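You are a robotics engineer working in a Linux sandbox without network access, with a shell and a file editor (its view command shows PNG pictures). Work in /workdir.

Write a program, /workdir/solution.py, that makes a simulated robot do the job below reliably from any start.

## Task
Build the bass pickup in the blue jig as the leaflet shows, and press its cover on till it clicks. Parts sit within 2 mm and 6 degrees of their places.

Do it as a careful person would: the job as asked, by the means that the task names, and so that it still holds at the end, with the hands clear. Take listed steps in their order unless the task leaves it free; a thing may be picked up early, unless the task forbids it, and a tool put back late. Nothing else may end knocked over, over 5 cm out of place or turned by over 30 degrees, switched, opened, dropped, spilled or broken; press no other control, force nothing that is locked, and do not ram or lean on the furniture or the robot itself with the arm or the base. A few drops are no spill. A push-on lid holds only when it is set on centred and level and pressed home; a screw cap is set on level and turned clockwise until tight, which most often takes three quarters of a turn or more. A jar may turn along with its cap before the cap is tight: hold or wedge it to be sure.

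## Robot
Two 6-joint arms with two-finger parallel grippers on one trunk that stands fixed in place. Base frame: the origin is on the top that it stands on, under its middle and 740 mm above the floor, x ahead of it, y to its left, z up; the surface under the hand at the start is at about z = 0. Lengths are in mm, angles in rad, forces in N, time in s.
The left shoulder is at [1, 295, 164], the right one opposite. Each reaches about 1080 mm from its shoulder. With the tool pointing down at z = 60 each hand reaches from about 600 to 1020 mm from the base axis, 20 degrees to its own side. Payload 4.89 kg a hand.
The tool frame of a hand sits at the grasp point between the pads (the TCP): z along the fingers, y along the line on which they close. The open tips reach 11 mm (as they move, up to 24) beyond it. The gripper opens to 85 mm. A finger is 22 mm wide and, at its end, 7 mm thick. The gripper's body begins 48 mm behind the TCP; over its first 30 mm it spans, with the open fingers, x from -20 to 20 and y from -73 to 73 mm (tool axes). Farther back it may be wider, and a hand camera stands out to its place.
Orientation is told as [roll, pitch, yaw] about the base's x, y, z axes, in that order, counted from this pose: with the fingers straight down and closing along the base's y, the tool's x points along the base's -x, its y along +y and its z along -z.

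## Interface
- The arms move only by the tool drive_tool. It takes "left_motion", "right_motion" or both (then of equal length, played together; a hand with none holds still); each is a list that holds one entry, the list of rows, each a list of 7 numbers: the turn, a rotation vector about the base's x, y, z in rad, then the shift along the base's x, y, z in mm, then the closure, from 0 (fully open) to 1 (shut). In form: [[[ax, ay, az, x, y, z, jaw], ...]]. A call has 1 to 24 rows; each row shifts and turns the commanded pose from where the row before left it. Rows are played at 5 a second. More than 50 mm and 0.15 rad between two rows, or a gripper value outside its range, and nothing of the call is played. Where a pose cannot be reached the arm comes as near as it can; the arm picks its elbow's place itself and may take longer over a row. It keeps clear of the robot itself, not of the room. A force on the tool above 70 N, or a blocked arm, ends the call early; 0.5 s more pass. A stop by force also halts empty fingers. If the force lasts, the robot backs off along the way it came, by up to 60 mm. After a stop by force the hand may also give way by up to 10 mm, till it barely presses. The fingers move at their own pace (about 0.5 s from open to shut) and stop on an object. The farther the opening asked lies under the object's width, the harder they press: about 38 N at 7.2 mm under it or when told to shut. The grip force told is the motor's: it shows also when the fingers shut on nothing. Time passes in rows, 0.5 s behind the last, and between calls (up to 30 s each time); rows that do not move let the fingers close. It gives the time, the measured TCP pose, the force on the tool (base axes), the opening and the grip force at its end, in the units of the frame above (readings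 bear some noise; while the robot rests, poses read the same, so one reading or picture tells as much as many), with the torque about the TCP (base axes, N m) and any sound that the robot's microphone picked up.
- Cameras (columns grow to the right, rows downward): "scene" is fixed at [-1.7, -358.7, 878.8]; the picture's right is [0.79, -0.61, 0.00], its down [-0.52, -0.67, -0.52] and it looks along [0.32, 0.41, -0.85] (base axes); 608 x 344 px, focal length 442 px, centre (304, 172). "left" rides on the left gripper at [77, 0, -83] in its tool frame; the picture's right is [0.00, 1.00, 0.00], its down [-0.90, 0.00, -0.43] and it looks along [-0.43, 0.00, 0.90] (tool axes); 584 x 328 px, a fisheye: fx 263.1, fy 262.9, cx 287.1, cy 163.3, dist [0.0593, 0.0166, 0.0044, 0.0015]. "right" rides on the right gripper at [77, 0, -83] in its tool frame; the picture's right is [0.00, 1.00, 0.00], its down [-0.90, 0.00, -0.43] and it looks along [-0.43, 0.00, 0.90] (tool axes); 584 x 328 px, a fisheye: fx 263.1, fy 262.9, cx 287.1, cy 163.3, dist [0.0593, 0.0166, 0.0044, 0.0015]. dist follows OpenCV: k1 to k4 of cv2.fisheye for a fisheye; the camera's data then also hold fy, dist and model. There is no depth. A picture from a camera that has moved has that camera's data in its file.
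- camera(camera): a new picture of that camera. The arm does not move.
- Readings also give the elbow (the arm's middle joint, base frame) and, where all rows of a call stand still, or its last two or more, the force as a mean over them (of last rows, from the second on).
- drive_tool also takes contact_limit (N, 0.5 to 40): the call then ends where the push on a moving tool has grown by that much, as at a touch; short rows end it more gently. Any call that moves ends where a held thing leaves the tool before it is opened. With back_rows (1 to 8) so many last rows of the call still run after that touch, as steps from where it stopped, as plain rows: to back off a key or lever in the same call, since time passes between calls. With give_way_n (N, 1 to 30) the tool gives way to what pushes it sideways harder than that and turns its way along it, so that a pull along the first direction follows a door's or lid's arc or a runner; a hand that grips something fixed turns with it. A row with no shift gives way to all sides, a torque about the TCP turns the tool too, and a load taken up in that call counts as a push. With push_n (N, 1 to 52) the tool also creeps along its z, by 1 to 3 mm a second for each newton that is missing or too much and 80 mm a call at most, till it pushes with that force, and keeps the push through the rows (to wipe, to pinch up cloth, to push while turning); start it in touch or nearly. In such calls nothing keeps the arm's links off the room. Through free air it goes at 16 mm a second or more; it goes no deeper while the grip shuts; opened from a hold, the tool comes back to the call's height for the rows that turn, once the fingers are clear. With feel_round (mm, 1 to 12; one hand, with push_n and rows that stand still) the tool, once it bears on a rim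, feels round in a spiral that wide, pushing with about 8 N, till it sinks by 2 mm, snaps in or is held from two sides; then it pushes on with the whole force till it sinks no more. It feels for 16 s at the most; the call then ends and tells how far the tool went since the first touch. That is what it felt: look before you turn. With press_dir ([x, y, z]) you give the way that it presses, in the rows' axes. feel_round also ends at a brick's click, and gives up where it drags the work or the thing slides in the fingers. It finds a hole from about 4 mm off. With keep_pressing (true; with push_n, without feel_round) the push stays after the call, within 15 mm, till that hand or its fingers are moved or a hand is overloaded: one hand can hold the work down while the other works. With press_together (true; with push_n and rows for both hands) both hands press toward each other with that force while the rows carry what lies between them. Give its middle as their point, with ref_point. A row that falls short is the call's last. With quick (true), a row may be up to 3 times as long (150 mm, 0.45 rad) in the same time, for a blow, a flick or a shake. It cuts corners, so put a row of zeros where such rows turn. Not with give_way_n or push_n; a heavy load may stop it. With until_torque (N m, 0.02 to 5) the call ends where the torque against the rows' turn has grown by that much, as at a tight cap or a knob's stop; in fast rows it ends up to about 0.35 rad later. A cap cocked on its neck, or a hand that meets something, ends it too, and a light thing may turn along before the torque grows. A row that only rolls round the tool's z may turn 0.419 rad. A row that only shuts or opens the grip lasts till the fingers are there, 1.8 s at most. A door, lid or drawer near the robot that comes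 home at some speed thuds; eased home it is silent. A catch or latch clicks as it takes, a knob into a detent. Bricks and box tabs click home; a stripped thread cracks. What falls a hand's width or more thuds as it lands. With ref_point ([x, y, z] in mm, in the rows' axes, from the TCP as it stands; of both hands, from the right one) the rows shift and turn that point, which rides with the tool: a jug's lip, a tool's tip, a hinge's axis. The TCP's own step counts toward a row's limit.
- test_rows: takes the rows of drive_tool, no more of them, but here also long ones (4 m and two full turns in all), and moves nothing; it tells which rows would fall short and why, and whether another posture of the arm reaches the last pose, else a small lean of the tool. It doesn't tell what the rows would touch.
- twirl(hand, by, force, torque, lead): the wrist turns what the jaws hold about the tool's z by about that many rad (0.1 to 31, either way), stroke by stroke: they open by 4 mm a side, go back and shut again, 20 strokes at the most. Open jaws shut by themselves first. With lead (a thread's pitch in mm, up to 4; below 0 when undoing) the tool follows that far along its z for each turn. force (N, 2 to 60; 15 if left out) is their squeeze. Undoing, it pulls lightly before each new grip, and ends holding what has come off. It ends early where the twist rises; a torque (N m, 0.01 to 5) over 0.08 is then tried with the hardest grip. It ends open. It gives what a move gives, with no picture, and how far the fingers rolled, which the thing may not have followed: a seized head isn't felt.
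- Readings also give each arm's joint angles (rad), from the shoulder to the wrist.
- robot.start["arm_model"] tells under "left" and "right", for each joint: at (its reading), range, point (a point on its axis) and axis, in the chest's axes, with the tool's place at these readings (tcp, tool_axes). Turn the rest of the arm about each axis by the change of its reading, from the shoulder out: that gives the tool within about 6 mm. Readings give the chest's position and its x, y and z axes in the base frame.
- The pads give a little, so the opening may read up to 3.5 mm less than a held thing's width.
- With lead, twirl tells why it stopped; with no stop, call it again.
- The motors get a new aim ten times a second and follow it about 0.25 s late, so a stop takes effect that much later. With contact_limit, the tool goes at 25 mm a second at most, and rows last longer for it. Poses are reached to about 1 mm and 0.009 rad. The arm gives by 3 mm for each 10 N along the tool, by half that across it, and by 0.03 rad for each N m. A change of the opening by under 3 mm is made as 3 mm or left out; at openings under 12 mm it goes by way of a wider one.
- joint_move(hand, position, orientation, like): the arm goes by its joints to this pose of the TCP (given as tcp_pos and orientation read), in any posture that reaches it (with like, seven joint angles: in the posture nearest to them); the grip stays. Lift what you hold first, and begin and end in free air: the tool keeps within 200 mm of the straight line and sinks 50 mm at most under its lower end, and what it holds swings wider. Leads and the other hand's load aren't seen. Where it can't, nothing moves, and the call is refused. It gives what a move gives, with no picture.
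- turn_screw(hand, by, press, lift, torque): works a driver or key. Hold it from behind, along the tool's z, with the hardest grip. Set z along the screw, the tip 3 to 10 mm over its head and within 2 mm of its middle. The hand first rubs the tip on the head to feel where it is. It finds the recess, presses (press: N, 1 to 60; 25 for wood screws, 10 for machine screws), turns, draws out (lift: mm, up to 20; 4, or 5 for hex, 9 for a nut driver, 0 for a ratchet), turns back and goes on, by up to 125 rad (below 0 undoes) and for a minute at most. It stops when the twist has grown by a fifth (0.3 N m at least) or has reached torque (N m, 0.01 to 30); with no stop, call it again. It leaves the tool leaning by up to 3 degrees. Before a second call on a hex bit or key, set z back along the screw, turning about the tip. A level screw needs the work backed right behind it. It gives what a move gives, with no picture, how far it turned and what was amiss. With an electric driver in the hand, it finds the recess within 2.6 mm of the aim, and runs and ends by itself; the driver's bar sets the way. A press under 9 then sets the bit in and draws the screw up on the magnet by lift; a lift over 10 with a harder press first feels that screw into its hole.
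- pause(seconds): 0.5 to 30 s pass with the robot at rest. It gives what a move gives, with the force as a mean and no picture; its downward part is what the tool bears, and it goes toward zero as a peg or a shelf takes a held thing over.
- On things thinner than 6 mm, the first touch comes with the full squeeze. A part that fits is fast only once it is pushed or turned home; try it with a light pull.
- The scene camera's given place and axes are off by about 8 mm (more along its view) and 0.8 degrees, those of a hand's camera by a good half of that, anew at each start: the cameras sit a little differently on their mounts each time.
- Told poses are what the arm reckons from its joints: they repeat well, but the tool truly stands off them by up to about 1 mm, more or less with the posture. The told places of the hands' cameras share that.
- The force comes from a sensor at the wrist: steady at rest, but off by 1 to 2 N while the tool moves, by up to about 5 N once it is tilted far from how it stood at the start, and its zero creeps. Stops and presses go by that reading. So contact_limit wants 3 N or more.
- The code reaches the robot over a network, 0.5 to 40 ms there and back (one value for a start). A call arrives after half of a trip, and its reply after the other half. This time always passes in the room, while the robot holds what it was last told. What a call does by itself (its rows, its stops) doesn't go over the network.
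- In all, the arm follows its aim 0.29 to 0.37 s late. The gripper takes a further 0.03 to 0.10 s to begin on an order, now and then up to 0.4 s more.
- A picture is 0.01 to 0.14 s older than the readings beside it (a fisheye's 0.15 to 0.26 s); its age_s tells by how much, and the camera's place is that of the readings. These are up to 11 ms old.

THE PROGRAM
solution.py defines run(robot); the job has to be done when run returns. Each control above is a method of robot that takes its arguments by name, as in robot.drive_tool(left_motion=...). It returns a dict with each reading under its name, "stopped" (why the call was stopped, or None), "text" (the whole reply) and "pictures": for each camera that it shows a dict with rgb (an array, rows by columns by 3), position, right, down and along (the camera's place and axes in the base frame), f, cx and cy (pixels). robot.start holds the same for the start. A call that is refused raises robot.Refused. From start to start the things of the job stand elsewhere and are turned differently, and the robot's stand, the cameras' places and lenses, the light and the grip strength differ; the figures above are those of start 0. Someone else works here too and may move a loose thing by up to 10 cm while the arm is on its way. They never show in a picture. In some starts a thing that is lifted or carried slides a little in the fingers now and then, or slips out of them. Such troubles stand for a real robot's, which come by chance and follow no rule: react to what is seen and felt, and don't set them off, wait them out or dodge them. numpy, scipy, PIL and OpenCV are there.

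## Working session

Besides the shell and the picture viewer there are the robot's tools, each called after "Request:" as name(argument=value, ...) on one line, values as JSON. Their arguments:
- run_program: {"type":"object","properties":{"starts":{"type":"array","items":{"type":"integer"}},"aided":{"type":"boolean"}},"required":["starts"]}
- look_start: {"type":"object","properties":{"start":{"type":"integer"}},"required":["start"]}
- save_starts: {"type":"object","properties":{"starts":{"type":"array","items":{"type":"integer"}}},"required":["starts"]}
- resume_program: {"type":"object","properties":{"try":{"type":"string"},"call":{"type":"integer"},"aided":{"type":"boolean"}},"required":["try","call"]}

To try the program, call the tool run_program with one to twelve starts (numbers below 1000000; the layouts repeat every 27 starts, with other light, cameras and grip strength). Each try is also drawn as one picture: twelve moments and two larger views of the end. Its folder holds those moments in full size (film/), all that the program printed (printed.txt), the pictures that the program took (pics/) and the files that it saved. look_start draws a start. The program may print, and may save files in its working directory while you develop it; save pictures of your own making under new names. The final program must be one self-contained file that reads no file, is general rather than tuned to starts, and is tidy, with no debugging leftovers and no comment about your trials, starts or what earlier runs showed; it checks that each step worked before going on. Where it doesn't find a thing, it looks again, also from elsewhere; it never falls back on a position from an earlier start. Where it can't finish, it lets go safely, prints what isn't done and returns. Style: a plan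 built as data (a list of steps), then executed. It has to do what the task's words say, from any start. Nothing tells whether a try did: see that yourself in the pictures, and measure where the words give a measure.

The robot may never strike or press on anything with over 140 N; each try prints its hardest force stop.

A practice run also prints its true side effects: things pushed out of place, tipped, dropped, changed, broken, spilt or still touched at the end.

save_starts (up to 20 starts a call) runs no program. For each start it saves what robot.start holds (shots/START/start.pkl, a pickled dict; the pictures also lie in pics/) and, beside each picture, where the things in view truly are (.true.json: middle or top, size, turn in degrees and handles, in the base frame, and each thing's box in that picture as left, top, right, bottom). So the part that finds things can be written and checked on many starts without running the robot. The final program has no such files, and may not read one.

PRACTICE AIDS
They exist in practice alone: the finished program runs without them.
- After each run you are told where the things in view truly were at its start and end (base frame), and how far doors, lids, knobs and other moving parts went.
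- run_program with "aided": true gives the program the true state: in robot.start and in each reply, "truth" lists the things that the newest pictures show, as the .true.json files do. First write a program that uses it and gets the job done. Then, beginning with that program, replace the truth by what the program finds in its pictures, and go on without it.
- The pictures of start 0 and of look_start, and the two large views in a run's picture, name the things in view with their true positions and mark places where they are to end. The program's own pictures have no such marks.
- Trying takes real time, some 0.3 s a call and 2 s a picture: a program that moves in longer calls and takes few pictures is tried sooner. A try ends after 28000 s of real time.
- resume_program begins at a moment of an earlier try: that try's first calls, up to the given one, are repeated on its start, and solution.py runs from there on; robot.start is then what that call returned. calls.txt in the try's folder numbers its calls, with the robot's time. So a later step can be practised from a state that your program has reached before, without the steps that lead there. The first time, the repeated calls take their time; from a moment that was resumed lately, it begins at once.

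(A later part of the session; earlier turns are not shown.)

Request:
run_program(starts=[201,193,205,217,221,224,234,236,238,241])

```text
start 201: the program ran to its end; ended at 1184 s after 833 calls; force stops 0; side effects: none; picture: runs/032_start201/film.png
truly, at the start (base frame, mm): blue pickup jig middle [408.0, 88.0, 17.0], turned -106.0 degrees; brass baseplate middle [460.0, 290.0, 25.0], turned -90.0 degrees; white spacer frame middle [347.0, 290.0, 18.0], turned -90.0 degrees; grey magnet bar middle [265.0, 290.0, 18.0], turned -90.0 degrees; copper-wound coil middle [353.0, -91.0, 15.0], turned 99.0 degrees; white spacer frame middle [391.0, 290.0, 18.0], turned -90.0 degrees; grey magnet bar middle [307.0, 290.0, 18.0], turned -90.0 degrees; copper-wound coil middle [405.0, -120.0, 15.0], turned -90.0 degrees; steel pole piece middle [358.0, -215.0, 10.0], turned 39.0 degrees; steel pole piece middle [391.0, -211.0, 9.0], turned -139.0 degrees; steel pole piece middle [321.0, -250.0, 10.0], turned 128.0 degrees; steel pole piece middle [225.0, -242.0, 10.0], turned -38.0 degrees; steel pole piece middle [206.0, -202.0, 10.0], turned -78.0 degrees; steel pole piece middle [253.0, -25.0, 5.0], turned -178.0 degrees; steel pole piece middle [478.0, -115.0, 18.0], turned -79.0 degrees; steel pole piece middle [170.0, -249.0, 10.0], turned -141.0 degrees
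truly, at the end (base frame, mm): blue pickup jig middle [408.0, 88.0, 17.0], turned -106.0 degrees; brass baseplate middle [409.0, 88.0, 38.0], turned -106.0 degrees; white spacer frame middle [397.0, 91.0, 34.0], turned -106.0 degrees; grey magnet bar middle [420.0, 84.0, 34.0], turned -106.0 degrees; copper-wound coil middle [421.0, 84.0, 43.0], turned 74.0 degrees; white spacer frame middle [420.0, 84.0, 34.0], turned -106.0 degrees; grey magnet bar middle [396.0, 91.0, 34.0], turned -106.0 degrees; copper-wound coil middle [397.0, 92.0, 43.0], turned -106.0 degrees; steel pole piece middle [416.0, 67.0, 46.0], turned -81.0 degrees; steel pole piece middle [397.0, 92.0, 46.0], turned -143.0 degrees; steel pole piece middle [411.0, 50.0, 46.0], turned 135.0 degrees; steel pole piece middle [387.0, 57.0, 46.0], turned 175.0 degrees; steel pole piece middle [406.0, 126.0, 46.0], turned -95.0 degrees; steel pole piece middle [392.0, 75.0, 46.0], turned -120.0 degrees; steel pole piece middle [431.0, 119.0, 46.0], turned -73.0 degrees; steel pole piece middle [401.0, 109.0, 46.0], turned -159.0 degrees
far spacer: the spacer slipped out of the fingers
far magnet: the magnet slipped out of the fingers
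far pole piece 4: the pole piece slipped out of the fingers
near pole piece 2: the pole piece slipped out of the fingers
near pole piece 4: the pole piece slipped out of the fingers
cover: the cover slipped out of the fingers
cover: the cover slipped out of the fingers
The pickup is built and its cover is on.

start 193: the program ran to its end; ended at 1088 s after 727 calls; force stops 0; side effects: none; picture: runs/032_start193/film.png
truly, at the start (base frame, mm): blue pickup jig middle [326.0, -35.0, 17.0], turned -165.0 degrees; brass baseplate middle [460.0, 140.0, 25.0], turned -90.0 degrees; white spacer frame middle [347.0, 140.0, 18.0], turned -90.0 degrees; grey magnet bar middle [265.0, 140.0, 18.0], turned -90.0 degrees; copper-wound coil middle [353.0, -270.0, 15.0], turned -90.0 degrees; white spacer frame middle [391.0, 140.0, 18.0], turned -90.0 degrees; grey magnet bar middle [307.0, 140.0, 18.0], turned -90.0 degrees; copper-wound coil middle [405.0, -270.0, 15.0], turned -90.0 degrees; steel pole piece middle [388.0, -369.0, 10.0], turned -90.0 degrees; steel pole piece middle [293.0, -171.0, 10.0], turned 36.0 degrees; steel pole piece middle [201.0, -347.0, 10.0], turned -125.0 degrees; steel pole piece middle [173.0, -412.0, 10.0], turned 136.0 degrees; steel pole piece middle [330.0, -399.0, 10.0], turned 41.0 degrees; steel pole piece middle [262.0, -169.0, 5.0], turned 180.0 degrees; steel pole piece middle [354.0, -354.0, 18.0], turned -69.0 degrees; steel pole piece middle [295.0, -412.0, 10.0], turned 153.0 degrees
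truly, at the end (base frame, mm): blue pickup jig middle [326.0, -35.0, 17.0], turned -165.0 degrees; brass baseplate middle [325.0, -35.0, 38.0], turned 15.0 degrees; white spacer frame middle [329.0, -46.0, 34.0], turned -165.0 degrees; grey magnet bar middle [323.0, -23.0, 34.0], turned -165.0 degrees; copper-wound coil middle [329.0, -47.0, 43.0], turned -165.0 degrees; white spacer frame middle [322.0, -22.0, 34.0], turned -165.0 degrees; grey magnet bar middle [328.0, -46.0, 34.0], turned -165.0 degrees; copper-wound coil middle [322.0, -22.0, 43.0], turned -165.0 degrees; steel pole piece middle [312.0, -51.0, 46.0], turned -31.0 degrees; steel pole piece middle [364.0, -38.0, 46.0], turned -40.0 degrees; steel pole piece middle [294.0, -56.0, 46.0], turned -16.0 degrees; steel pole piece middle [305.0, -27.0, 46.0], turned 136.0 degrees; steel pole piece middle [346.0, -42.0, 46.0], turned -78.0 degrees; steel pole piece middle [357.0, -13.0, 46.0], turned 71.0 degrees; steel pole piece middle [288.0, -31.0, 46.0], turned 48.0 degrees; steel pole piece middle [339.0, -18.0, 46.0], turned 52.0 degrees
baseplate: the baseplate slipped out of the fingers
far spacer: the spacer slipped out of the fingers
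near pole piece 1: the pole piece slipped out of the fingers
near pole piece 5: the right arm was stopped on its way
The pickup is built and its cover is on.

start 205: the program ran to its end; ended at 1052 s after 728 calls; force stops 0; side effects: none; picture: runs/032_start205/film.png
truly, at the start (base frame, mm): blue pickup jig middle [310.0, 135.0, 17.0], turned -90.0 degrees; brass baseplate middle [410.0, 340.0, 25.0], turned -90.0 degrees; white spacer frame middle [297.0, 340.0, 18.0], turned -90.0 degrees; grey magnet bar middle [215.0, 340.0, 18.0], turned -90.0 degrees; copper-wound coil middle [303.0, -70.0, 15.0], turned -90.0 degrees; white spacer frame middle [341.0, 340.0, 18.0], turned -90.0 degrees; grey magnet bar middle [257.0, 340.0, 18.0], turned -90.0 degrees; copper-wound coil middle [343.0, -134.0, 15.0], turned 89.0 degrees; steel pole piece middle [427.0, -153.0, 18.0], turned -34.0 degrees; steel pole piece middle [180.0, 30.0, 10.0], turned -18.0 degrees; steel pole piece middle [193.0, -166.0, 10.0], turned 35.0 degrees; steel pole piece middle [280.0, -169.0, 10.0], turned -90.0 degrees; steel pole piece middle [260.0, -219.0, 10.0], turned -23.0 degrees; steel pole piece middle [226.0, 30.0, 10.0], turned -138.0 degrees; steel pole piece middle [344.0, 12.0, 18.0], turned 131.0 degrees; steel pole piece middle [227.0, -162.0, 10.0], turned -44.0 degrees
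truly, at the end (base frame, mm): blue pickup jig middle [310.0, 135.0, 17.0], turned -90.0 degrees; brass baseplate middle [310.0, 136.0, 38.0], turned -90.0 degrees; white spacer frame middle [323.0, 136.0, 34.0], turned -90.0 degrees; grey magnet bar middle [298.0, 136.0, 34.0], turned -90.0 degrees; copper-wound coil middle [323.0, 135.0, 43.0], turned -90.0 degrees; white spacer frame middle [298.0, 136.0, 34.0], turned -89.0 degrees; grey magnet bar middle [324.0, 136.0, 34.0], turned -90.0 degrees; copper-wound coil middle [298.0, 135.0, 43.0], turned 91.0 degrees; steel pole piece middle [324.0, 100.0, 46.0], turned -33.0 degrees; steel pole piece middle [323.0, 135.0, 46.0], turned -16.0 degrees; steel pole piece middle [298.0, 135.0, 46.0], turned 36.0 degrees; steel pole piece middle [298.0, 171.0, 46.0], turned -90.0 degrees; steel pole piece middle [298.0, 117.0, 46.0], turned -9.0 degrees; steel pole piece middle [324.0, 153.0, 46.0], turned -139.0 degrees; steel pole piece middle [323.0, 171.0, 46.0], turned 131.0 degrees; steel pole piece middle [297.0, 153.0, 46.0], turned -43.0 degrees
far magnet: the magnet slipped out of the fingers
near magnet: the magnet slipped out of the fingers
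near pole piece 5: the pole piece slipped out of the fingers
near pole piece 5: the pole piece slipped out of the fingers
The pickup is built and its cover is on.

start 217: the program ran to its end; ended at 1012 s after 679 calls; force stops 0; side effects: none; picture: runs/032_start217/film.png
truly, at the start (base frame, mm): blue pickup jig middle [337.0, 112.0, 17.0], turned -14.0 degrees; brass baseplate middle [460.0, 290.0, 25.0], turned -90.0 degrees; white spacer frame middle [347.0, 290.0, 18.0], turned -90.0 degrees; grey magnet bar middle [265.0, 290.0, 18.0], turned -90.0 degrees; copper-wound coil middle [353.0, -120.0, 15.0], turned -90.0 degrees; white spacer frame middle [391.0, 290.0, 18.0], turned -90.0 degrees; grey magnet bar middle [307.0, 290.0, 18.0], turned -90.0 degrees; copper-wound coil middle [405.0, -120.0, 15.0], turned -90.0 degrees; steel pole piece middle [361.0, -199.0, 18.0], turned 7.0 degrees; steel pole piece middle [446.0, -23.0, 10.0], turned -148.0 degrees; steel pole piece middle [322.0, -133.0, 18.0], turned -166.0 degrees; steel pole piece middle [196.0, -264.0, 10.0], turned 98.0 degrees; steel pole piece middle [332.0, -222.0, 5.0], turned 2.0 degrees; steel pole piece middle [375.0, -43.0, 18.0], turned 152.0 degrees; steel pole piece middle [218.0, -86.0, 10.0], turned -38.0 degrees; steel pole piece middle [221.0, -143.0, 10.0], turned 85.0 degrees
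truly, at the end (base frame, mm): blue pickup jig middle [337.0, 112.0, 17.0], turned -14.0 degrees; brass baseplate middle [337.0, 113.0, 38.0], turned -14.0 degrees; white spacer frame middle [340.0, 125.0, 34.0], turned -14.0 degrees; copper-wound coil middle [340.0, 125.0, 43.0], turned -14.0 degrees; white spacer frame middle [334.0, 101.0, 34.0], turned -14.0 degrees; grey magnet bar middle [339.0, 125.0, 34.0], turned -14.0 degrees; copper-wound coil middle [334.0, 101.0, 43.0], turned -14.0 degrees; steel pole piece middle [299.0, 109.0, 46.0], turned 16.0 degrees; steel pole piece middle [323.0, 130.0, 46.0], turned -139.0 degrees; steel pole piece middle [358.0, 121.0, 46.0], turned -157.0 degrees; steel pole piece middle [369.0, 92.0, 46.0], turned 44.0 degrees; steel pole piece middle [305.0, 134.0, 46.0], turned 160.0 degrees; steel pole piece middle [316.0, 105.0, 46.0], turned -136.0 degrees; black pickup cover middle [337.0, 113.0, 42.0], turned -14.0 degrees
far magnet: the magnet slipped out of the fingers
near magnet: the magnet slipped out of the fingers
near coil: the coil slipped out of the fingers
near pole piece 5: the pole piece slipped out of the fingers
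The pickup is built and its cover is on.

start 221: the program ran to its end; ended at 875 s after 629 calls; force stops 0; side effects: none; picture: runs/032_start221/film.png
truly, at the start (base frame, mm): blue pickup jig middle [314.0, 52.0, 17.0], turned 174.0 degrees; brass baseplate middle [460.0, 290.0, 25.0], turned -90.0 degrees; white spacer frame middle [347.0, 290.0, 18.0], turned -90.0 degrees; grey magnet bar middle [265.0, 290.0, 18.0], turned -90.0 degrees; copper-wound coil middle [353.0, -120.0, 15.0], turned -90.0 degrees; white spacer frame middle [391.0, 290.0, 18.0], turned -90.0 degrees; grey magnet bar middle [307.0, 290.0, 18.0], turned -90.0 degrees; copper-wound coil middle [405.0, -120.0, 15.0], turned -90.0 degrees; steel pole piece middle [351.0, -42.0, 18.0], turned 84.0 degrees; steel pole piece middle [375.0, -219.0, 10.0], turned -78.0 degrees; steel pole piece middle [279.0, -244.0, 10.0], turned -14.0 degrees; steel pole piece middle [199.0, -119.0, 10.0], turned -55.0 degrees; steel pole piece middle [235.0, -241.0, 10.0], turned -160.0 degrees; steel pole piece middle [485.0, -203.0, 18.0], turned 113.0 degrees; steel pole piece middle [514.0, -205.0, 10.0], turned 169.0 degrees; steel pole piece middle [200.0, -202.0, 10.0], turned -11.0 degrees
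truly, at the end (base frame, mm): blue pickup jig middle [314.0, 52.0, 17.0], turned 175.0 degrees; brass baseplate middle [315.0, 51.0, 38.0], turned -5.0 degrees; white spacer frame middle [314.0, 39.0, 34.0], turned -6.0 degrees; grey magnet bar middle [316.0, 64.0, 34.0], turned -6.0 degrees; copper-wound coil middle [313.0, 39.0, 43.0], turned -5.0 degrees; white spacer frame middle [316.0, 63.0, 34.0], turned -5.0 degrees; grey magnet bar middle [314.0, 38.0, 34.0], turned -5.0 degrees; copper-wound coil middle [316.0, 63.0, 43.0], turned -5.0 degrees; steel pole piece middle [349.0, 35.0, 46.0], turned 78.0 degrees; steel pole piece middle [352.0, 60.0, 46.0], turned -39.0 degrees; steel pole piece middle [317.0, 64.0, 46.0], turned -19.0 degrees; steel pole piece middle [313.0, 39.0, 46.0], turned -61.0 degrees; steel pole piece middle [298.0, 65.0, 46.0], turned -168.0 degrees; steel pole piece middle [334.0, 61.0, 46.0], turned -163.0 degrees; steel pole piece middle [281.0, 67.0, 46.0], turned -106.0 degrees; steel pole piece middle [277.0, 42.0, 46.0], turned -17.0 degrees
far magnet: the magnet slipped out of the fingers
near magnet: the magnet slipped out of the fingers
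far pole piece 2: the pole piece slipped out of the fingers
The pickup is built and its cover is on.

start 224: the program ran to its end; ended at 1436 s after 990 calls; force stops 0; side effects: none; picture: runs/032_start224/film.png
truly, at the start (base frame, mm): blue pickup jig middle [303.0, -104.0, 17.0], turned 107.0 degrees; brass baseplate middle [460.0, 90.0, 25.0], turned -90.0 degrees; white spacer frame middle [347.0, 90.0, 18.0], turned -90.0 degrees; grey magnet bar middle [265.0, 90.0, 18.0], turned -90.0 degrees; copper-wound coil middle [353.0, -320.0, 15.0], turned -90.0 degrees; white spacer frame middle [391.0, 90.0, 18.0], turned -90.0 degrees; grey magnet bar middle [307.0, 90.0, 18.0], turned -90.0 degrees; copper-wound coil middle [405.0, -320.0, 15.0], turned -90.0 degrees; steel pole piece middle [472.0, -221.0, 10.0], turned -125.0 degrees; steel pole piece middle [338.0, -224.0, 5.0], turned -1.0 degrees; steel pole piece middle [207.0, -357.0, 10.0], turned -38.0 degrees; steel pole piece middle [202.0, -318.0, 10.0], turned 144.0 degrees; steel pole piece middle [313.0, -463.0, 10.0], turned 164.0 degrees; steel pole piece middle [300.0, -256.0, 18.0], turned -180.0 degrees; steel pole piece middle [241.0, -221.0, 10.0], turned 3.0 degrees; steel pole piece middle [253.0, -428.0, 10.0], turned 24.0 degrees
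truly, at the end (base frame, mm): blue pickup jig middle [303.0, -104.0, 17.0], turned 107.0 degrees; brass baseplate middle [303.0, -105.0, 38.0], turned -73.0 degrees; white spacer frame middle [315.0, -102.0, 34.0], turned -73.0 degrees; grey magnet bar middle [316.0, -102.0, 34.0], turned -73.0 degrees; copper-wound coil middle [291.0, -109.0, 43.0], turned -73.0 degrees; white spacer frame middle [291.0, -109.0, 34.0], turned -73.0 degrees; grey magnet bar middle [291.0, -109.0, 34.0], turned -74.0 degrees; copper-wound coil middle [315.0, -101.0, 43.0], turned -73.0 degrees; steel pole piece middle [296.0, -126.0, 46.0], turned -109.0 degrees; steel pole piece middle [305.0, -67.0, 46.0], turned -129.0 degrees; steel pole piece middle [281.0, -74.0, 46.0], turned -109.0 degrees; steel pole piece middle [286.0, -91.0, 46.0], turned -154.0 degrees; steel pole piece middle [321.0, -119.0, 46.0], turned 161.0 degrees; steel pole piece middle [301.0, -143.0, 46.0], turned -163.0 degrees; steel pole piece middle [311.0, -84.0, 46.0], turned -86.0 degrees; steel pole piece middle [316.0, -101.0, 46.0], turned 6.0 degrees
baseplate: the baseplate slipped out of the fingers
far spacer: the spacer slipped out of the fingers
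near spacer: the spacer is no longer where it was
far coil: the coil slipped out of the fingers
far pole piece 1: the pole piece slipped out of the fingers
near pole piece 1: the pole piece did not go in
near pole piece 1: the fingers missed the pole piece
near pole piece 5: the pole piece slipped out of the fingers
near pole piece 5: the pole piece slipped out of the fingers
The pickup is built and its cover is on.

start 234: the program ran to its end; ended at 1056 s after 724 calls; force stops 0; side effects: none; picture: runs/032_start234/film.png
truly, at the start (base frame, mm): blue pickup jig middle [310.0, 135.0, 17.0], turned -90.0 degrees; brass baseplate middle [449.0, 416.0, 18.0], turned -13.0 degrees; white spacer frame middle [297.0, 340.0, 18.0], turned -90.0 degrees; grey magnet bar middle [215.0, 340.0, 18.0], turned -90.0 degrees; copper-wound coil middle [303.0, -70.0, 15.0], turned -90.0 degrees; white spacer frame middle [341.0, 340.0, 18.0], turned -90.0 degrees; grey magnet bar middle [257.0, 340.0, 18.0], turned -90.0 degrees; copper-wound coil middle [355.0, -70.0, 15.0], turned -90.0 degrees; steel pole piece middle [244.0, 24.0, 10.0], turned -149.0 degrees; steel pole piece middle [315.0, -161.0, 10.0], turned 176.0 degrees; steel pole piece middle [148.0, -131.0, 10.0], turned -159.0 degrees; steel pole piece middle [233.0, -215.0, 10.0], turned -121.0 degrees; steel pole piece middle [153.0, -82.0, 10.0], turned -105.0 degrees; steel pole piece middle [154.0, -52.0, 10.0], turned -39.0 degrees; steel pole piece middle [329.0, 25.0, 5.0], turned -180.0 degrees; steel pole piece middle [250.0, -70.0, 18.0], turned -180.0 degrees
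truly, at the end (base frame, mm): blue pickup jig middle [310.0, 135.0, 17.0], turned -90.0 degrees; brass baseplate middle [310.0, 135.0, 38.0], turned -90.0 degrees; white spacer frame middle [322.0, 135.0, 34.0], turned -90.0 degrees; grey magnet bar middle [298.0, 135.0, 34.0], turned -90.0 degrees; copper-wound coil middle [323.0, 135.0, 43.0], turned -90.0 degrees; white spacer frame middle [298.0, 135.0, 34.0], turned -90.0 degrees; grey magnet bar middle [323.0, 135.0, 34.0], turned -90.0 degrees; copper-wound coil middle [298.0, 135.0, 43.0], turned -90.0 degrees; steel pole piece middle [322.0, 171.0, 46.0], turned -147.0 degrees; steel pole piece middle [298.0, 170.0, 46.0], turned 51.0 degrees; steel pole piece middle [323.0, 100.0, 46.0], turned -105.0 degrees; steel pole piece middle [323.0, 135.0, 46.0], turned -37.0 degrees; steel pole piece middle [298.0, 99.0, 46.0], turned 53.0 degrees; black pickup cover middle [310.0, 135.0, 42.0], turned -90.0 degrees
baseplate: the baseplate slipped out of the fingers
near pole piece 1: the pole piece slipped out of the fingers
near pole piece 5: the pole piece slipped out of the fingers
cover: the cover slipped out of the fingers
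The pickup is built and its cover is on.

start 236: the program ran to its end; ended at 1011 s after 710 calls; force stops 0; side effects: none; picture: runs/032_start236/film.png
truly, at the start (base frame, mm): blue pickup jig middle [307.0, 85.0, 17.0], turned 47.0 degrees; brass baseplate middle [505.0, 378.0, 17.0], turned 140.0 degrees; white spacer frame middle [347.0, 290.0, 18.0], turned -90.0 degrees; grey magnet bar middle [265.0, 290.0, 18.0], turned -90.0 degrees; copper-wound coil middle [353.0, -120.0, 15.0], turned -90.0 degrees; white spacer frame middle [391.0, 290.0, 18.0], turned -90.0 degrees; grey magnet bar middle [307.0, 290.0, 18.0], turned -90.0 degrees; copper-wound coil middle [405.0, -120.0, 15.0], turned -90.0 degrees; steel pole piece middle [330.0, -45.0, 18.0], turned 165.0 degrees; steel pole piece middle [260.0, -88.0, 18.0], turned -180.0 degrees; steel pole piece middle [195.0, -225.0, 10.0], turned -12.0 degrees; steel pole piece middle [198.0, -184.0, 10.0], turned 12.0 degrees; steel pole piece middle [425.0, -25.0, 10.0], turned 83.0 degrees; steel pole piece middle [384.0, -213.0, 10.0], turned -8.0 degrees; steel pole piece middle [240.0, -256.0, 10.0], turned -4.0 degrees; steel pole piece middle [233.0, -224.0, 10.0], turned -103.0 degrees
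truly, at the end (base frame, mm): blue pickup jig middle [307.0, 85.0, 17.0], turned 47.0 degrees; brass baseplate middle [307.0, 86.0, 38.0], turned -133.0 degrees; white spacer frame middle [298.0, 95.0, 34.0], turned 47.0 degrees; grey magnet bar middle [316.0, 78.0, 34.0], turned -133.0 degrees; copper-wound coil middle [298.0, 95.0, 43.0], turned -133.0 degrees; white spacer frame middle [316.0, 78.0, 34.0], turned 47.0 degrees; grey magnet bar middle [297.0, 96.0, 34.0], turned -133.0 degrees; copper-wound coil middle [316.0, 78.0, 43.0], turned -134.0 degrees; steel pole piece middle [274.0, 69.0, 46.0], turned 167.0 degrees; black pickup cover middle [307.0, 86.0, 42.0], turned 47.0 degrees
baseplate: the baseplate slipped out of the fingers
far spacer: the spacer is no longer where it was
near spacer: the spacer slipped out of the fingers
near pole piece 4: the pole piece slipped out of the fingers
The pickup is built and its cover is on.

start 238: the program ran to its end; ended at 1019 s after 675 calls; force stops 0; side effects: none; picture: runs/032_start238/film.png
truly, at the start (base frame, mm): blue pickup jig middle [321.0, 107.0, 17.0], turned -4.0 degrees; brass baseplate middle [460.0, 290.0, 25.0], turned -90.0 degrees; white spacer frame middle [347.0, 290.0, 18.0], turned -90.0 degrees; grey magnet bar middle [265.0, 290.0, 18.0], turned -90.0 degrees; copper-wound coil middle [353.0, -120.0, 15.0], turned -90.0 degrees; white spacer frame middle [391.0, 290.0, 18.0], turned -90.0 degrees; grey magnet bar middle [307.0, 290.0, 18.0], turned -90.0 degrees; copper-wound coil middle [405.0, -120.0, 15.0], turned -90.0 degrees; steel pole piece middle [347.0, -38.0, 18.0], turned -152.0 degrees; steel pole piece middle [383.0, -198.0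, 18.0], turned -85.0 degrees; steel pole piece middle [297.0, -262.0, 10.0], turned -65.0 degrees; steel pole piece middle [217.0, -115.0, 10.0], turned 39.0 degrees; steel pole piece middle [206.0, -257.0, 10.0], turned 170.0 degrees; steel pole piece middle [217.0, -45.0, 5.0], turned 91.0 degrees; steel pole piece middle [386.0, -24.0, 10.0], turned 151.0 degrees; steel pole piece middle [273.0, -228.0, 10.0], turned -111.0 degrees
truly, at the end (base frame, mm): blue pickup jig middle [321.0, 107.0, 17.0], turned -4.0 degrees; brass baseplate middle [321.0, 108.0, 38.0], turned -4.0 degrees; white spacer frame middle [322.0, 120.0, 34.0], turned -4.0 degrees; grey magnet bar middle [320.0, 96.0, 34.0], turned -4.0 degrees; copper-wound coil middle [322.0, 121.0, 43.0], turned -4.0 degrees; white spacer frame middle [320.0, 96.0, 34.0], turned -4.0 degrees; grey magnet bar middle [322.0, 121.0, 34.0], turned -4.0 degrees; copper-wound coil middle [320.0, 95.0, 43.0], turned -4.0 degrees; steel pole piece middle [286.0, 123.0, 46.0], turned -155.0 degrees; steel pole piece middle [358.0, 118.0, 46.0], turned -67.0 degrees; steel pole piece middle [320.0, 95.0, 46.0], turned -70.0 degrees; steel pole piece middle [322.0, 121.0, 46.0], turned 35.0 degrees; steel pole piece middle [338.0, 94.0, 46.0], turned 143.0 degrees; steel pole piece middle [357.0, 93.0, 46.0], turned 120.0 degrees; steel pole piece middle [304.0, 122.0, 46.0], turned -132.0 degrees; steel pole piece middle [285.0, 98.0, 46.0], turned -114.0 degrees
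near magnet: the magnet slipped out of the fingers
far coil: the coil slipped out of the fingers
far pole piece 2: the pole piece slipped out of the fingers
The pickup is built and its cover is on.

start 241: the program ran to its end; ended at 1166 s after 819 calls; force stops 0; side effects: none; picture: runs/032_start241/film.png
truly, at the start (base frame, mm): blue pickup jig middle [310.0, 135.0, 17.0], turned -90.0 degrees; brass baseplate middle [410.0, 340.0, 25.0], turned -90.0 degrees; white spacer frame middle [297.0, 340.0, 18.0], turned -90.0 degrees; grey magnet bar middle [215.0, 340.0, 18.0], turned -90.0 degrees; copper-wound coil middle [303.0, -70.0, 15.0], turned -90.0 degrees; white spacer frame middle [341.0, 340.0, 18.0], turned -90.0 degrees; grey magnet bar middle [257.0, 340.0, 18.0], turned -90.0 degrees; copper-wound coil middle [355.0, -70.0, 15.0], turned -90.0 degrees; steel pole piece middle [239.0, 30.0, 10.0], turned -74.0 degrees; steel pole piece middle [297.0, -153.0, 18.0], turned -98.0 degrees; steel pole piece middle [161.0, -129.0, 5.0], turned 115.0 degrees; steel pole piece middle [168.0, -167.0, 10.0], turned -148.0 degrees; steel pole piece middle [186.0, -65.0, 18.0], turned 31.0 degrees; steel pole piece middle [250.0, -6.0, 18.0], turned 180.0 degrees; steel pole piece middle [185.0, 14.0, 18.0], turned -147.0 degrees; steel pole piece middle [250.0, -70.0, 18.0], turned 180.0 degrees
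truly, at the end (base frame, mm): blue pickup jig middle [310.0, 135.0, 17.0], turned -90.0 degrees; brass baseplate middle [311.0, 135.0, 38.0], turned -90.0 degrees; white spacer frame middle [298.0, 135.0, 34.0], turned -90.0 degrees; grey magnet bar middle [298.0, 135.0, 34.0], turned -90.0 degrees; copper-wound coil middle [323.0, 135.0, 43.0], turned -90.0 degrees; white spacer frame middle [324.0, 135.0, 34.0], turned -90.0 degrees; grey magnet bar middle [324.0, 136.0, 34.0], turned -89.0 degrees; copper-wound coil middle [298.0, 135.0, 43.0], turned -90.0 degrees; steel pole piece middle [323.0, 171.0, 46.0], turned -74.0 degrees; steel pole piece middle [298.0, 153.0, 46.0], turned -98.0 degrees; steel pole piece middle [324.0, 153.0, 46.0], turned 180.0 degrees; steel pole piece middle [324.0, 117.0, 46.0], turned -153.0 degrees; black pickup cover middle [311.0, 135.0, 42.0], turned -90.0 degrees
baseplate: the baseplate slipped out of the fingers
near spacer: the spacer slipped out of the fingers
near magnet: the magnet slipped out of the fingers
near coil: the coil slipped out of the fingers
near pole piece 3: the pole piece slipped out of the fingers
near pole piece 5: the pole piece is no longer where it was
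cover: the cover slipped out of the fingers
The pickup is built and its cover is on.
```

```bash
cd /workdir; for d in runs/032_start*; do echo $d $(grep -c 'heard:.*snap' $d/log.txt) $(grep -o "\['[^]]*\]" $d/log.txt | tr ',' '\n' | grep -v -e 'head pan' -e '^ *[-0-9.]*\]*.$' -e 'stops so far' | sort | uniq -c | tr '\n' ';' | cut -c1-400) $(tail -1 $d/log.txt); done; grep -n -B8 -A12 'stopped on its way' runs/032_start193/log.txt | grep -v test: | cut -c1-330
```

```text
runs/032_start193 1 1 ['heard: snap']; 1 ['the right tool went since the first touch: [-3.2; 1 ['the right tool went since the first touch: [-3.4; END calls 727 cpu 100 MB 369
runs/032_start201 1 570 tilt: [-0.154; END calls 833 cpu 121 MB 361
runs/032_start205 1 1 ['heard: snap']; END calls 728 cpu 109 MB 364
runs/032_start217 1 1 ['heard: snap']; 1 ['the right tool went since the first touch: [-0.5; END calls 679 cpu 102 MB 367
runs/032_start221 1 1 ['heard: snap']; 1 ['the right tool went since the first touch: [0.1; END calls 629 cpu 94 MB 364
runs/032_start224 1 1 ['heard: snap']; 1 ['the right tool went since the first touch: [-3.6; END calls 990 cpu 156 MB 372
runs/032_start234 1 1 ['heard: snap']; 1 ['the right tool went since the first touch: [-0.7; 1 ['the right tool went since the first touch: [0.3; END calls 724 cpu 98 MB 379
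runs/032_start236 1 1 ['heard: snap']; END calls 710 cpu 90 MB 372
runs/032_start238 1 1 ['heard: snap']; 1 ['the right tool went since the first touch: [-0.9; 1 ['the right tool went since the first touch: [-2.2; END calls 675 cpu 101 MB 350
runs/032_start241 1 1 ['heard: snap']; END calls 819 cpu 119 MB 369
646- confirm #657 pole piece True [ 304.29 -368.2     4.75   90.     93.72] 0.61
647-   #658 r n1 d [-1.32 17.78 -9.07]  -> [ 307.7 -412.8   33.3] [    7  1096 -1498] F [ 3.9 -1.   0.9] w 20.0  
648-   #659 r n5 d [-1.04 16.01 -8.16] co=5 -> [ 306.2 -396.8   25.8] [    9  1096 -1496] F [ 3.7 -0.8 -0.6] w 20.0  
649-   #660 r n6 d [-0.41  6.23 -3.18] co=4.0 -> [ 305.4 -390.3   22.1] [    9  1096 -1498] F [ 3.7 -1.4  0.4] w 20.0  
650-   #661 r n1 d [0. 0. 0.]  -> [ 305.4 -390.3   22. ] [    9  1096 -1498] F [ 3.9 -1.4  0.3] w 9.6  
651-   #662 r n3 d [0. 0. 8.]  -> [ 305.5 -390.4   30.1] [    9  1096 -1496] F [ 3.7 -0.5 -0.9] w 9.6  
652-   #663 r n3 d [ 0.  0. 32.]  -> [ 305.4 -390.2   62.7] [    7  1096 -1498] F [ 4.5 -0.8 -0.3] w 9.6  
653-   #665 r n22 d [ 46.09 247.07  17.99]  -> [ 314.4 -343.6   95.8] [    5   798 -1667] F [ 2.8 -0.9  0. ] w 9.6  ["right hand out of reach, approached as far as the arm can: row 5 (row 5: the arm would meet the robot's body; short by 8.0 mm and 0.052 rad)"]
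654:!! near pole piece 5: the right arm was stopped on its way
655-   #666 r n3 d [ 0.  0. 25.]  -> [ 314.4 -343.7   95.9] [    5   798 -1667] F [ 2.8 -1.2  0.1] w 9.6  ["right hand out of reach, approached as far as the arm can: row 1 (row 1: the arm would meet the robot's body; short by 8.0 mm and 0.0 rad)"]
656-   #668 r n17 d [ 37.27 200.45 -16.28]  -> [ 351.8 -143.1   78.9] [   -5  -471 -2353] F [-1.4  0.6  0.4] w 9.6  
657-   #669 r n8 d [ -0.04  -0.04 -41.78] co=4.0 -> [ 351.9 -143.3   37. ] [   -5  -471 -2353] F [-1.7  1.2  0.5] w 9.6  
658-   #670 r n16 d [  0.   0. -10.] co=3 -> [ 352.2 -143.2   32.7] [   -5  -471 -2351] F [-1.8  0.9  1. ] w 9.6 STOP 
659-   #671 r n2 d [0. 0. 0.]  -> [ 352.2 -143.1   32.6] [   -3  -480 -2353] F [-1.2  1.4  0.6] w 17.3  
660-   #672 r n4 d [ 3.9   3.88 10.66]  -> [ 356.4 -139.1   43.3] [   -3  -480 -2353] F [-1.7  1.5  0.6] w 17.3  
661-   #673 r n1 d [ 0.  0. 18.]  -> [ 356.2 -139.2   61.4] [   -4  -478 -2353] F [-1.5  1.5  0.1] w 17.3  
662- set_down [ 355.72 -139.32   61.33   -0.05  -27.29 -134.98]
663-   #675 r n8 d [-15.62 -16.18  22.07]  -> [ 339.9 -155.1   83.5] [   -3    -4 -2354] F [0.4 0.7 0.5] w 20.3  
664- grasp right at [ 340.1  -155.5     9.5     0.      0.   -135.04] cost 0.9 [ 340.1 -155.5   38.4    0.     0.  -135. ] 9.5 20.5 True
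665- confirm #676 pole piece True [ 341.1  -155.68    9.5     0.      0.      0.  ] 0.6
666-   #677 r n1 d [  0.95  -0.18 -20.03]  -> [ 341.9 -155.6   63.9] [   -3    -4 -2354] F [0.5 0.5 0.3] w 20.3  
```

```bash
cd /workdir; python - <<'E'
import cv2,glob,numpy as np
ims=[]
for d in sorted(glob.glob('runs/032_start*')):
    f=sorted(glob.glob(d+'/o*_seat.jpg'),key=lambda f:int(f.split('/o')[-1].split('_')[0]))[-1]
    p=sorted([x for x in glob.glob(d+'/pics/*.png')],key=lambda f:int(f.split('/')[-1].split('_')[0]))[-1]
    im=cv2.imread(p)[20:300,90:490].copy(); cv2.putText(im,d[-3:],(5,20),0,0.7,(0,255,255),2); ims.append(im)
ims+= [ims[0]*0]*2
cv2.imwrite('v/end032.png',np.vstack([np.hstack(ims[i:i+4]) for i in (0,4,8)]))
E
```

```text
(no output)
```

View /workdir/v/end032.png

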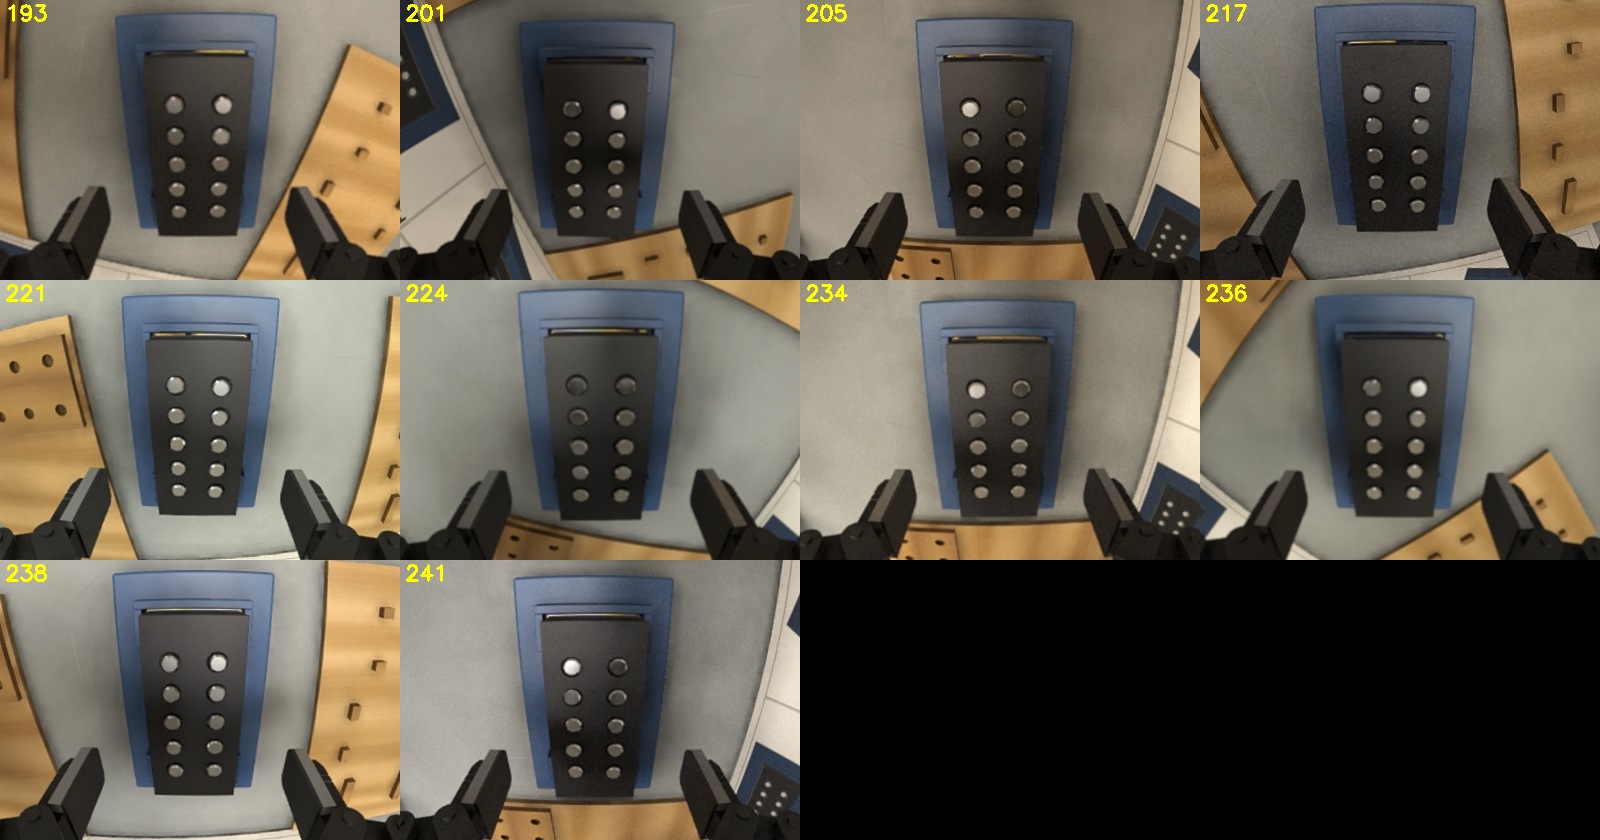

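```bash
cd /workdir; for s in 224 236 241; do echo "=== $s"; grep -v 'test:' runs/032_start$s/log.txt | grep -v '^   #' | grep -B9 -A7 'no longer' | cut -c1-220; done; echo; grep -v 'test:' runs/032_start224/log.txt | grep -v '^   #' | grep -B9 -A22 'did not go in' | cut -c1-220
```

```text
=== 224
 confirm #158 spacer True [391.34  89.53  14.49  -0.04  -0.1   90.02] 0.85
 sight #167 grip [  0.18   0.04 -25.65  -0.    -0.27   0.03] ag 0.92 jig [ 303.05 -104.64   -0.26    0.01   -0.01  106.57] 0.91 off seat [  -0.05    0.28   41.08   -0.37   -0.06 -179.99]
 sight #170 grip [  0.19   0.06 -25.7    0.    -0.3    0.06] ag 0.91 jig [ 303.55 -104.53   -0.04    0.01   -0.    106.56] 0.93 off seat [  -0.01    0.39   24.38    0.09    0.08 -179.96]
 insert True (0, 0) err [-0.13 -0.23 -0.26] [ 0.01 -0.08  0.01] lowest 0.0
 tamp True 0.14
 seat #183 True [-0.32 -0.42  0.   -0.    0.    0.01] 0.91
== 2 near spacer after call 183 t=267.2 cpu=54
 grasp right at [401.26 -16.02  27.89 -70.5   -8.7   -1.76] cost 8.7 [396.55 -22.97  57.28  19.5   -8.7   -1.76] 6.5 18.5 False
 confirm #186 spacer False [396.85 -14.5   23.78 -70.64  -5.93  -0.75] 0.15
!! near spacer: the spacer is no longer where it was
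 seek spacer missing 0 tumbled [334.57  -9.31  15.19  46.22  -6.63 112.71] 0.88
 search spacer [396.85 -14.5   23.78] missing 0 [array([334.57,  -9.31,  15.19,  46.22,  -6.63, 112.71])]
 grasp right at [334.57  -9.31  15.19  46.22  -6.63 112.71] cost 13.4 [310.74  -0.77  41.53  43.78   6.63 -67.29] 6.5 18.5 False
 confirm #200 spacer True [335.07  -9.51  14.73  46.23  -6.43 112.58] 0.9
 set_down [392.38 -94.86  62.59  35.55  -0.02 -89.82]
 seek spacer missing 0  [ 412.88 -114.12    0.4     0.35    0.32   89.32] 0.91
 search spacer [ 414.16 -114.62    9.76] missing 0 [array([ 412.88, -114.12,    0.4 ,    0.35,    0.32,   89.32])]
=== 236
 confirm #116 baseplate True [366.63 208.04   8.62 -13.34  -0.48 176.58] 0.99
 sight #125 grip [-53.94  -0.13 -30.16  -0.01  -0.1    0.14] ag 0.97 jig [306.94  85.77  -0.12   0.02   0.02  46.83] 0.84 off seat [ -1.05 -84.01  26.41   0.37  -0.05   0.25]
 sight #128 grip [-53.87  -0.19 -30.06  -0.01  -0.15   0.11] ag 0.9 jig [306.94  85.77  -0.12   0.02   0.02  46.83] 0.1 off seat [ 0.07 -0.34 11.98  0.1   0.16  0.2 ]
 insert True (0, 0) err [-0.2  -0.04  0.01] [-0.14  0.12  0.09] lowest 0.0
 tamp True -0.28
 seat #141 True [ 0.26  0.11  0.   -0.   -0.    0.11] 0.96
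== 1 far spacer after call 141 t=212.6 cpu=35
 grasp right at [346.83 290.28  14.4    0.05   0.03  90.  ] cost 2.2 [346.85 290.29  40.62   0.05   0.03  90.  ] 24.0 36.0 True
 confirm #144 spacer False [347.95 291.2   14.41   0.05   0.02  90.58] 0.29
!! far spacer: the spacer is no longer where it was
 seek spacer missing 0  [347.81 295.76  14.35  -0.43   0.25  90.63] 0.89
 search spacer [347.95 291.2   14.41] missing 0 [array([347.81, 295.76,  14.35,  -0.43,   0.25,  90.63])]
 grasp right at [347.81 295.76  14.35  -0.43   0.25  90.63] cost 2.4 [347.61 295.87  40.57   0.43  -0.25 -89.37] 24.0 30.5 True
 confirm #158 spacer True [347.99 295.32  14.25  -0.42   0.16  90.64] 0.83
 sight #167 grip [ -0.12   0.1  -26.28  -0.03   0.14  -0.02] ag 0.99 jig [307.25  85.62  -0.13   0.     0.01  46.88] 0.92 off seat [-0.75  0.57 40.56 -0.17  0.13 -0.23]
 sight #170 grip [ -0.08   0.1  -26.41  -0.01   0.25  -0.01] ag 0.99 jig [307.21  85.66  -0.05   0.     0.01  46.91] 0.91 off seat [ 0.38 -0.35 24.73 -0.12  0.25 -0.29]
 insert True (0, 0) err [0.33 0.31 0.34] [ 0.1  -0.04  0.05] lowest 0.0
=== 241
 confirm #635 pole piece True [215.14  74.95   9.5    0.     0.     0.  ] 0.73
 gauge shift [-0.34 -0.01 -0.02 -0.02 -0.37  0.  ]
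 sight #644 grip [ -0.55  -0.07 -28.52  -0.02  -0.26   0.  ] ag 0.37 jig [309.99 134.11  -0.17   0.01  -0.02 -90.  ] 0.77 off seat [-63.75 -28.93  40.89  -0.02  -0.01   0.44]
 sight #647 grip [ -0.55  -0.07 -28.52  -0.02  -0.26   0.  ] ag 0.26 jig [309.75 134.5   -0.48  -0.01  -0.04 -90.05] 0.88 off seat [ 0.73  0.24 20.34 -0.   -0.05 -0.04]
 insert True (0, 0) err [0.09 0.04 0.64] [-0.   -0.05 -0.04] lowest 2.0
 seat #656 True [0. 0. 0. 0. 0. 0.] 0
== 16 near pole piece 5 after call 656 t=944.5 cpu=100
 grasp right at [ 208.84 -168.46    4.75   90.    170.73] cost 37.3 [ 208.2  -172.41   26.15    0.      0.    -99.27] 19.0 30.0 False
 confirm #659 pole piece False [ 208.84 -168.46    4.75   90.    170.73] 0.0
!! near pole piece 5: the pole piece is no longer where it was
 inspect 0.44 4 [ 137.97 -234.29    4.75   90.      5.26]
 search pole piece [ 208.84 -168.46    4.75] missing 0 [array([ 137.97, -234.29,    4.75,   90.  ,    5.26])]
 grasp right at [ 137.97 -234.29    4.75   90.      5.26] cost 34.6 [ 141.19 -233.99   27.37    0.    -28.65 -174.74] 9.5 20.5 False
 confirm #687 pole piece True [ 137.97 -234.29    4.75   90.      5.26] 0.79
 set_down [188.79 113.68  59.43   0.08   0.05  90.12]
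 inspect 0.36 2 [188.97 104.85   4.75  90.    91.72]
 grasp right at [188.97 104.85   4.75  90.    91.72] cost 17.6 [189.63  83.12  23.46   0.    57.3  -88.28] 9.5 20.5 False

 grasp right at [ 253.36 -427.64    9.5     0.      0.      0.  ] cost 12.1 [ 261.48 -435.76   33.27    0.     25.78  -45.  ] 9.5 20.5 False
 confirm #618 pole piece True [ 253.54 -427.64    9.5     0.      0.      0.  ] 1.0
 set_down [ 401.6  -216.98   61.98   -0.16   25.74  -45.2 ]
 grasp right at [ 390.04 -205.24    9.5     0.      0.    -44.99] cost 0.9 [ 390.04 -205.24   38.4     0.      0.    -45.  ] 9.5 20.5 True
 confirm #634 pole piece True [ 388.54 -203.74    9.5     0.      0.      0.  ] 0.06
 gauge shift [ 1.31  0.01 -0.02  0.01 -0.69 -0.  ]
 sight #643 grip [  1.69   0.09 -29.32   0.01  -0.92  -0.  ] ag 0.62 jig [ 302.87 -104.43   -0.01    0.      0.01  106.53] 0.83 off seat [ 80.2  -28.56  40.55  -0.26  -0.84 179.86]
 sight #646 grip [  1.69   0.09 -29.32   0.01  -0.92  -0.  ] ag 0.57 jig [ 303.26 -104.41   -0.16    0.     -0.    106.7 ] 0.8 off seat [  0.09   0.65  19.73  -0.1   -0.23 179.73]
 insert False (0, 0) err [2.74 1.41 7.72] [-0.21  0.4   0.18] lowest 1.0
!! near pole piece 1: the pole piece did not go in
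 set_down [389.6  -84.21  65.49  -0.01   0.9  -89.85]
 grasp right at [389.78 -85.32   9.5    0.     0.   -89.99] cost 0.9 [389.78 -85.32  38.4    0.     0.   -90.  ] 9.5 20.5 True
 confirm #664 pole piece True [390.28 -85.     9.5    0.     0.     0.  ] 0.47
!! near pole piece 1: the fingers missed the pole piece
 inspect 0.42 4 [389.95 -85.67   4.75  90.    92.01]
 search pole piece [390.28 -85.     9.5 ] missing 0 [array([389.95, -85.67,   4.75,  90.  ,  92.01])]
 grasp right at [ 283.36 -446.64    9.5     0.      0.      0.  ] cost 2.8 [ 289.11 -446.64   37.82    0.     11.46    0.  ] 9.5 20.5 True
 confirm #689 pole piece True [ 283.19 -446.96    9.5     0.      0.      0.  ] 0.6
 gauge shift [ 0.21  0.03  0.04  0.01 -0.28 -0.  ]
 sight #698 grip [ -0.78   0.1  -28.74   0.01 -11.8   -0.  ] ag 0.58 jig [ 303.25 -104.87   -0.01   -0.01   -0.01  106.87] 0.69 off seat [ 81.95 -28.06  41.44  -0.21  -0.28 179.64]
 sight #701 grip [ -0.78   0.1  -28.74   0.01 -11.8   -0.  ] ag 0.44 jig [ 302.72 -104.57    0.28   -0.03   -0.02  106.67] 0.78 off seat [  -0.46   -0.63   19.75   -0.13   -0.01 -179.61]
 insert True (0, 0) err [ 0.22 -0.19  1.95] [-0.13 -0.01  0.24] lowest 2.5
 seat #710 False [0. 0. 0. 0. 0. 0.] 0
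 tamp True -1.03
== 13 near pole piece 2 after call 714 t=1032.3 cpu=122
 grasp right at [ 313.19 -462.81    9.5     0.      0.      0.  ] cost 2.8 [ 315.39 -468.12   37.82   -0.     11.46  -67.5 ] 9.5 20.5 True
 confirm #717 pole piece True [ 313.69 -461.99    9.5     0.      0.      0.  ] 0.81
 gauge shift [-0.14  0.04  0.01  0.01 -0.82 -0.  ]
 sight #726 grip [ -0.56   0.11 -28.34   0.01 -12.22  -0.  ] ag 0.8 jig [ 303.22 -104.81   -0.01   -0.01   -0.01  107.  ] 0.74 off seat [ 63.5  -28.28  41.8   -0.03  -0.82 179.51]
 sight #729 grip [ -0.56   0.11 -28.34   0.01 -12.22  -0.  ] ag 0.66 jig [ 303.11 -104.49    0.26   -0.02   -0.05  106.74] 0.86 off seat [  -0.1    -0.33   20.19   -0.12    0.04 -179.78]
 insert True (0, 0) err [ 0.15 -0.5   4.39] [-0.12  0.04  0.2 ] lowest 5.5
 seat #738 True [ 0.  0.  0. -0.  0.  0.] 0
```

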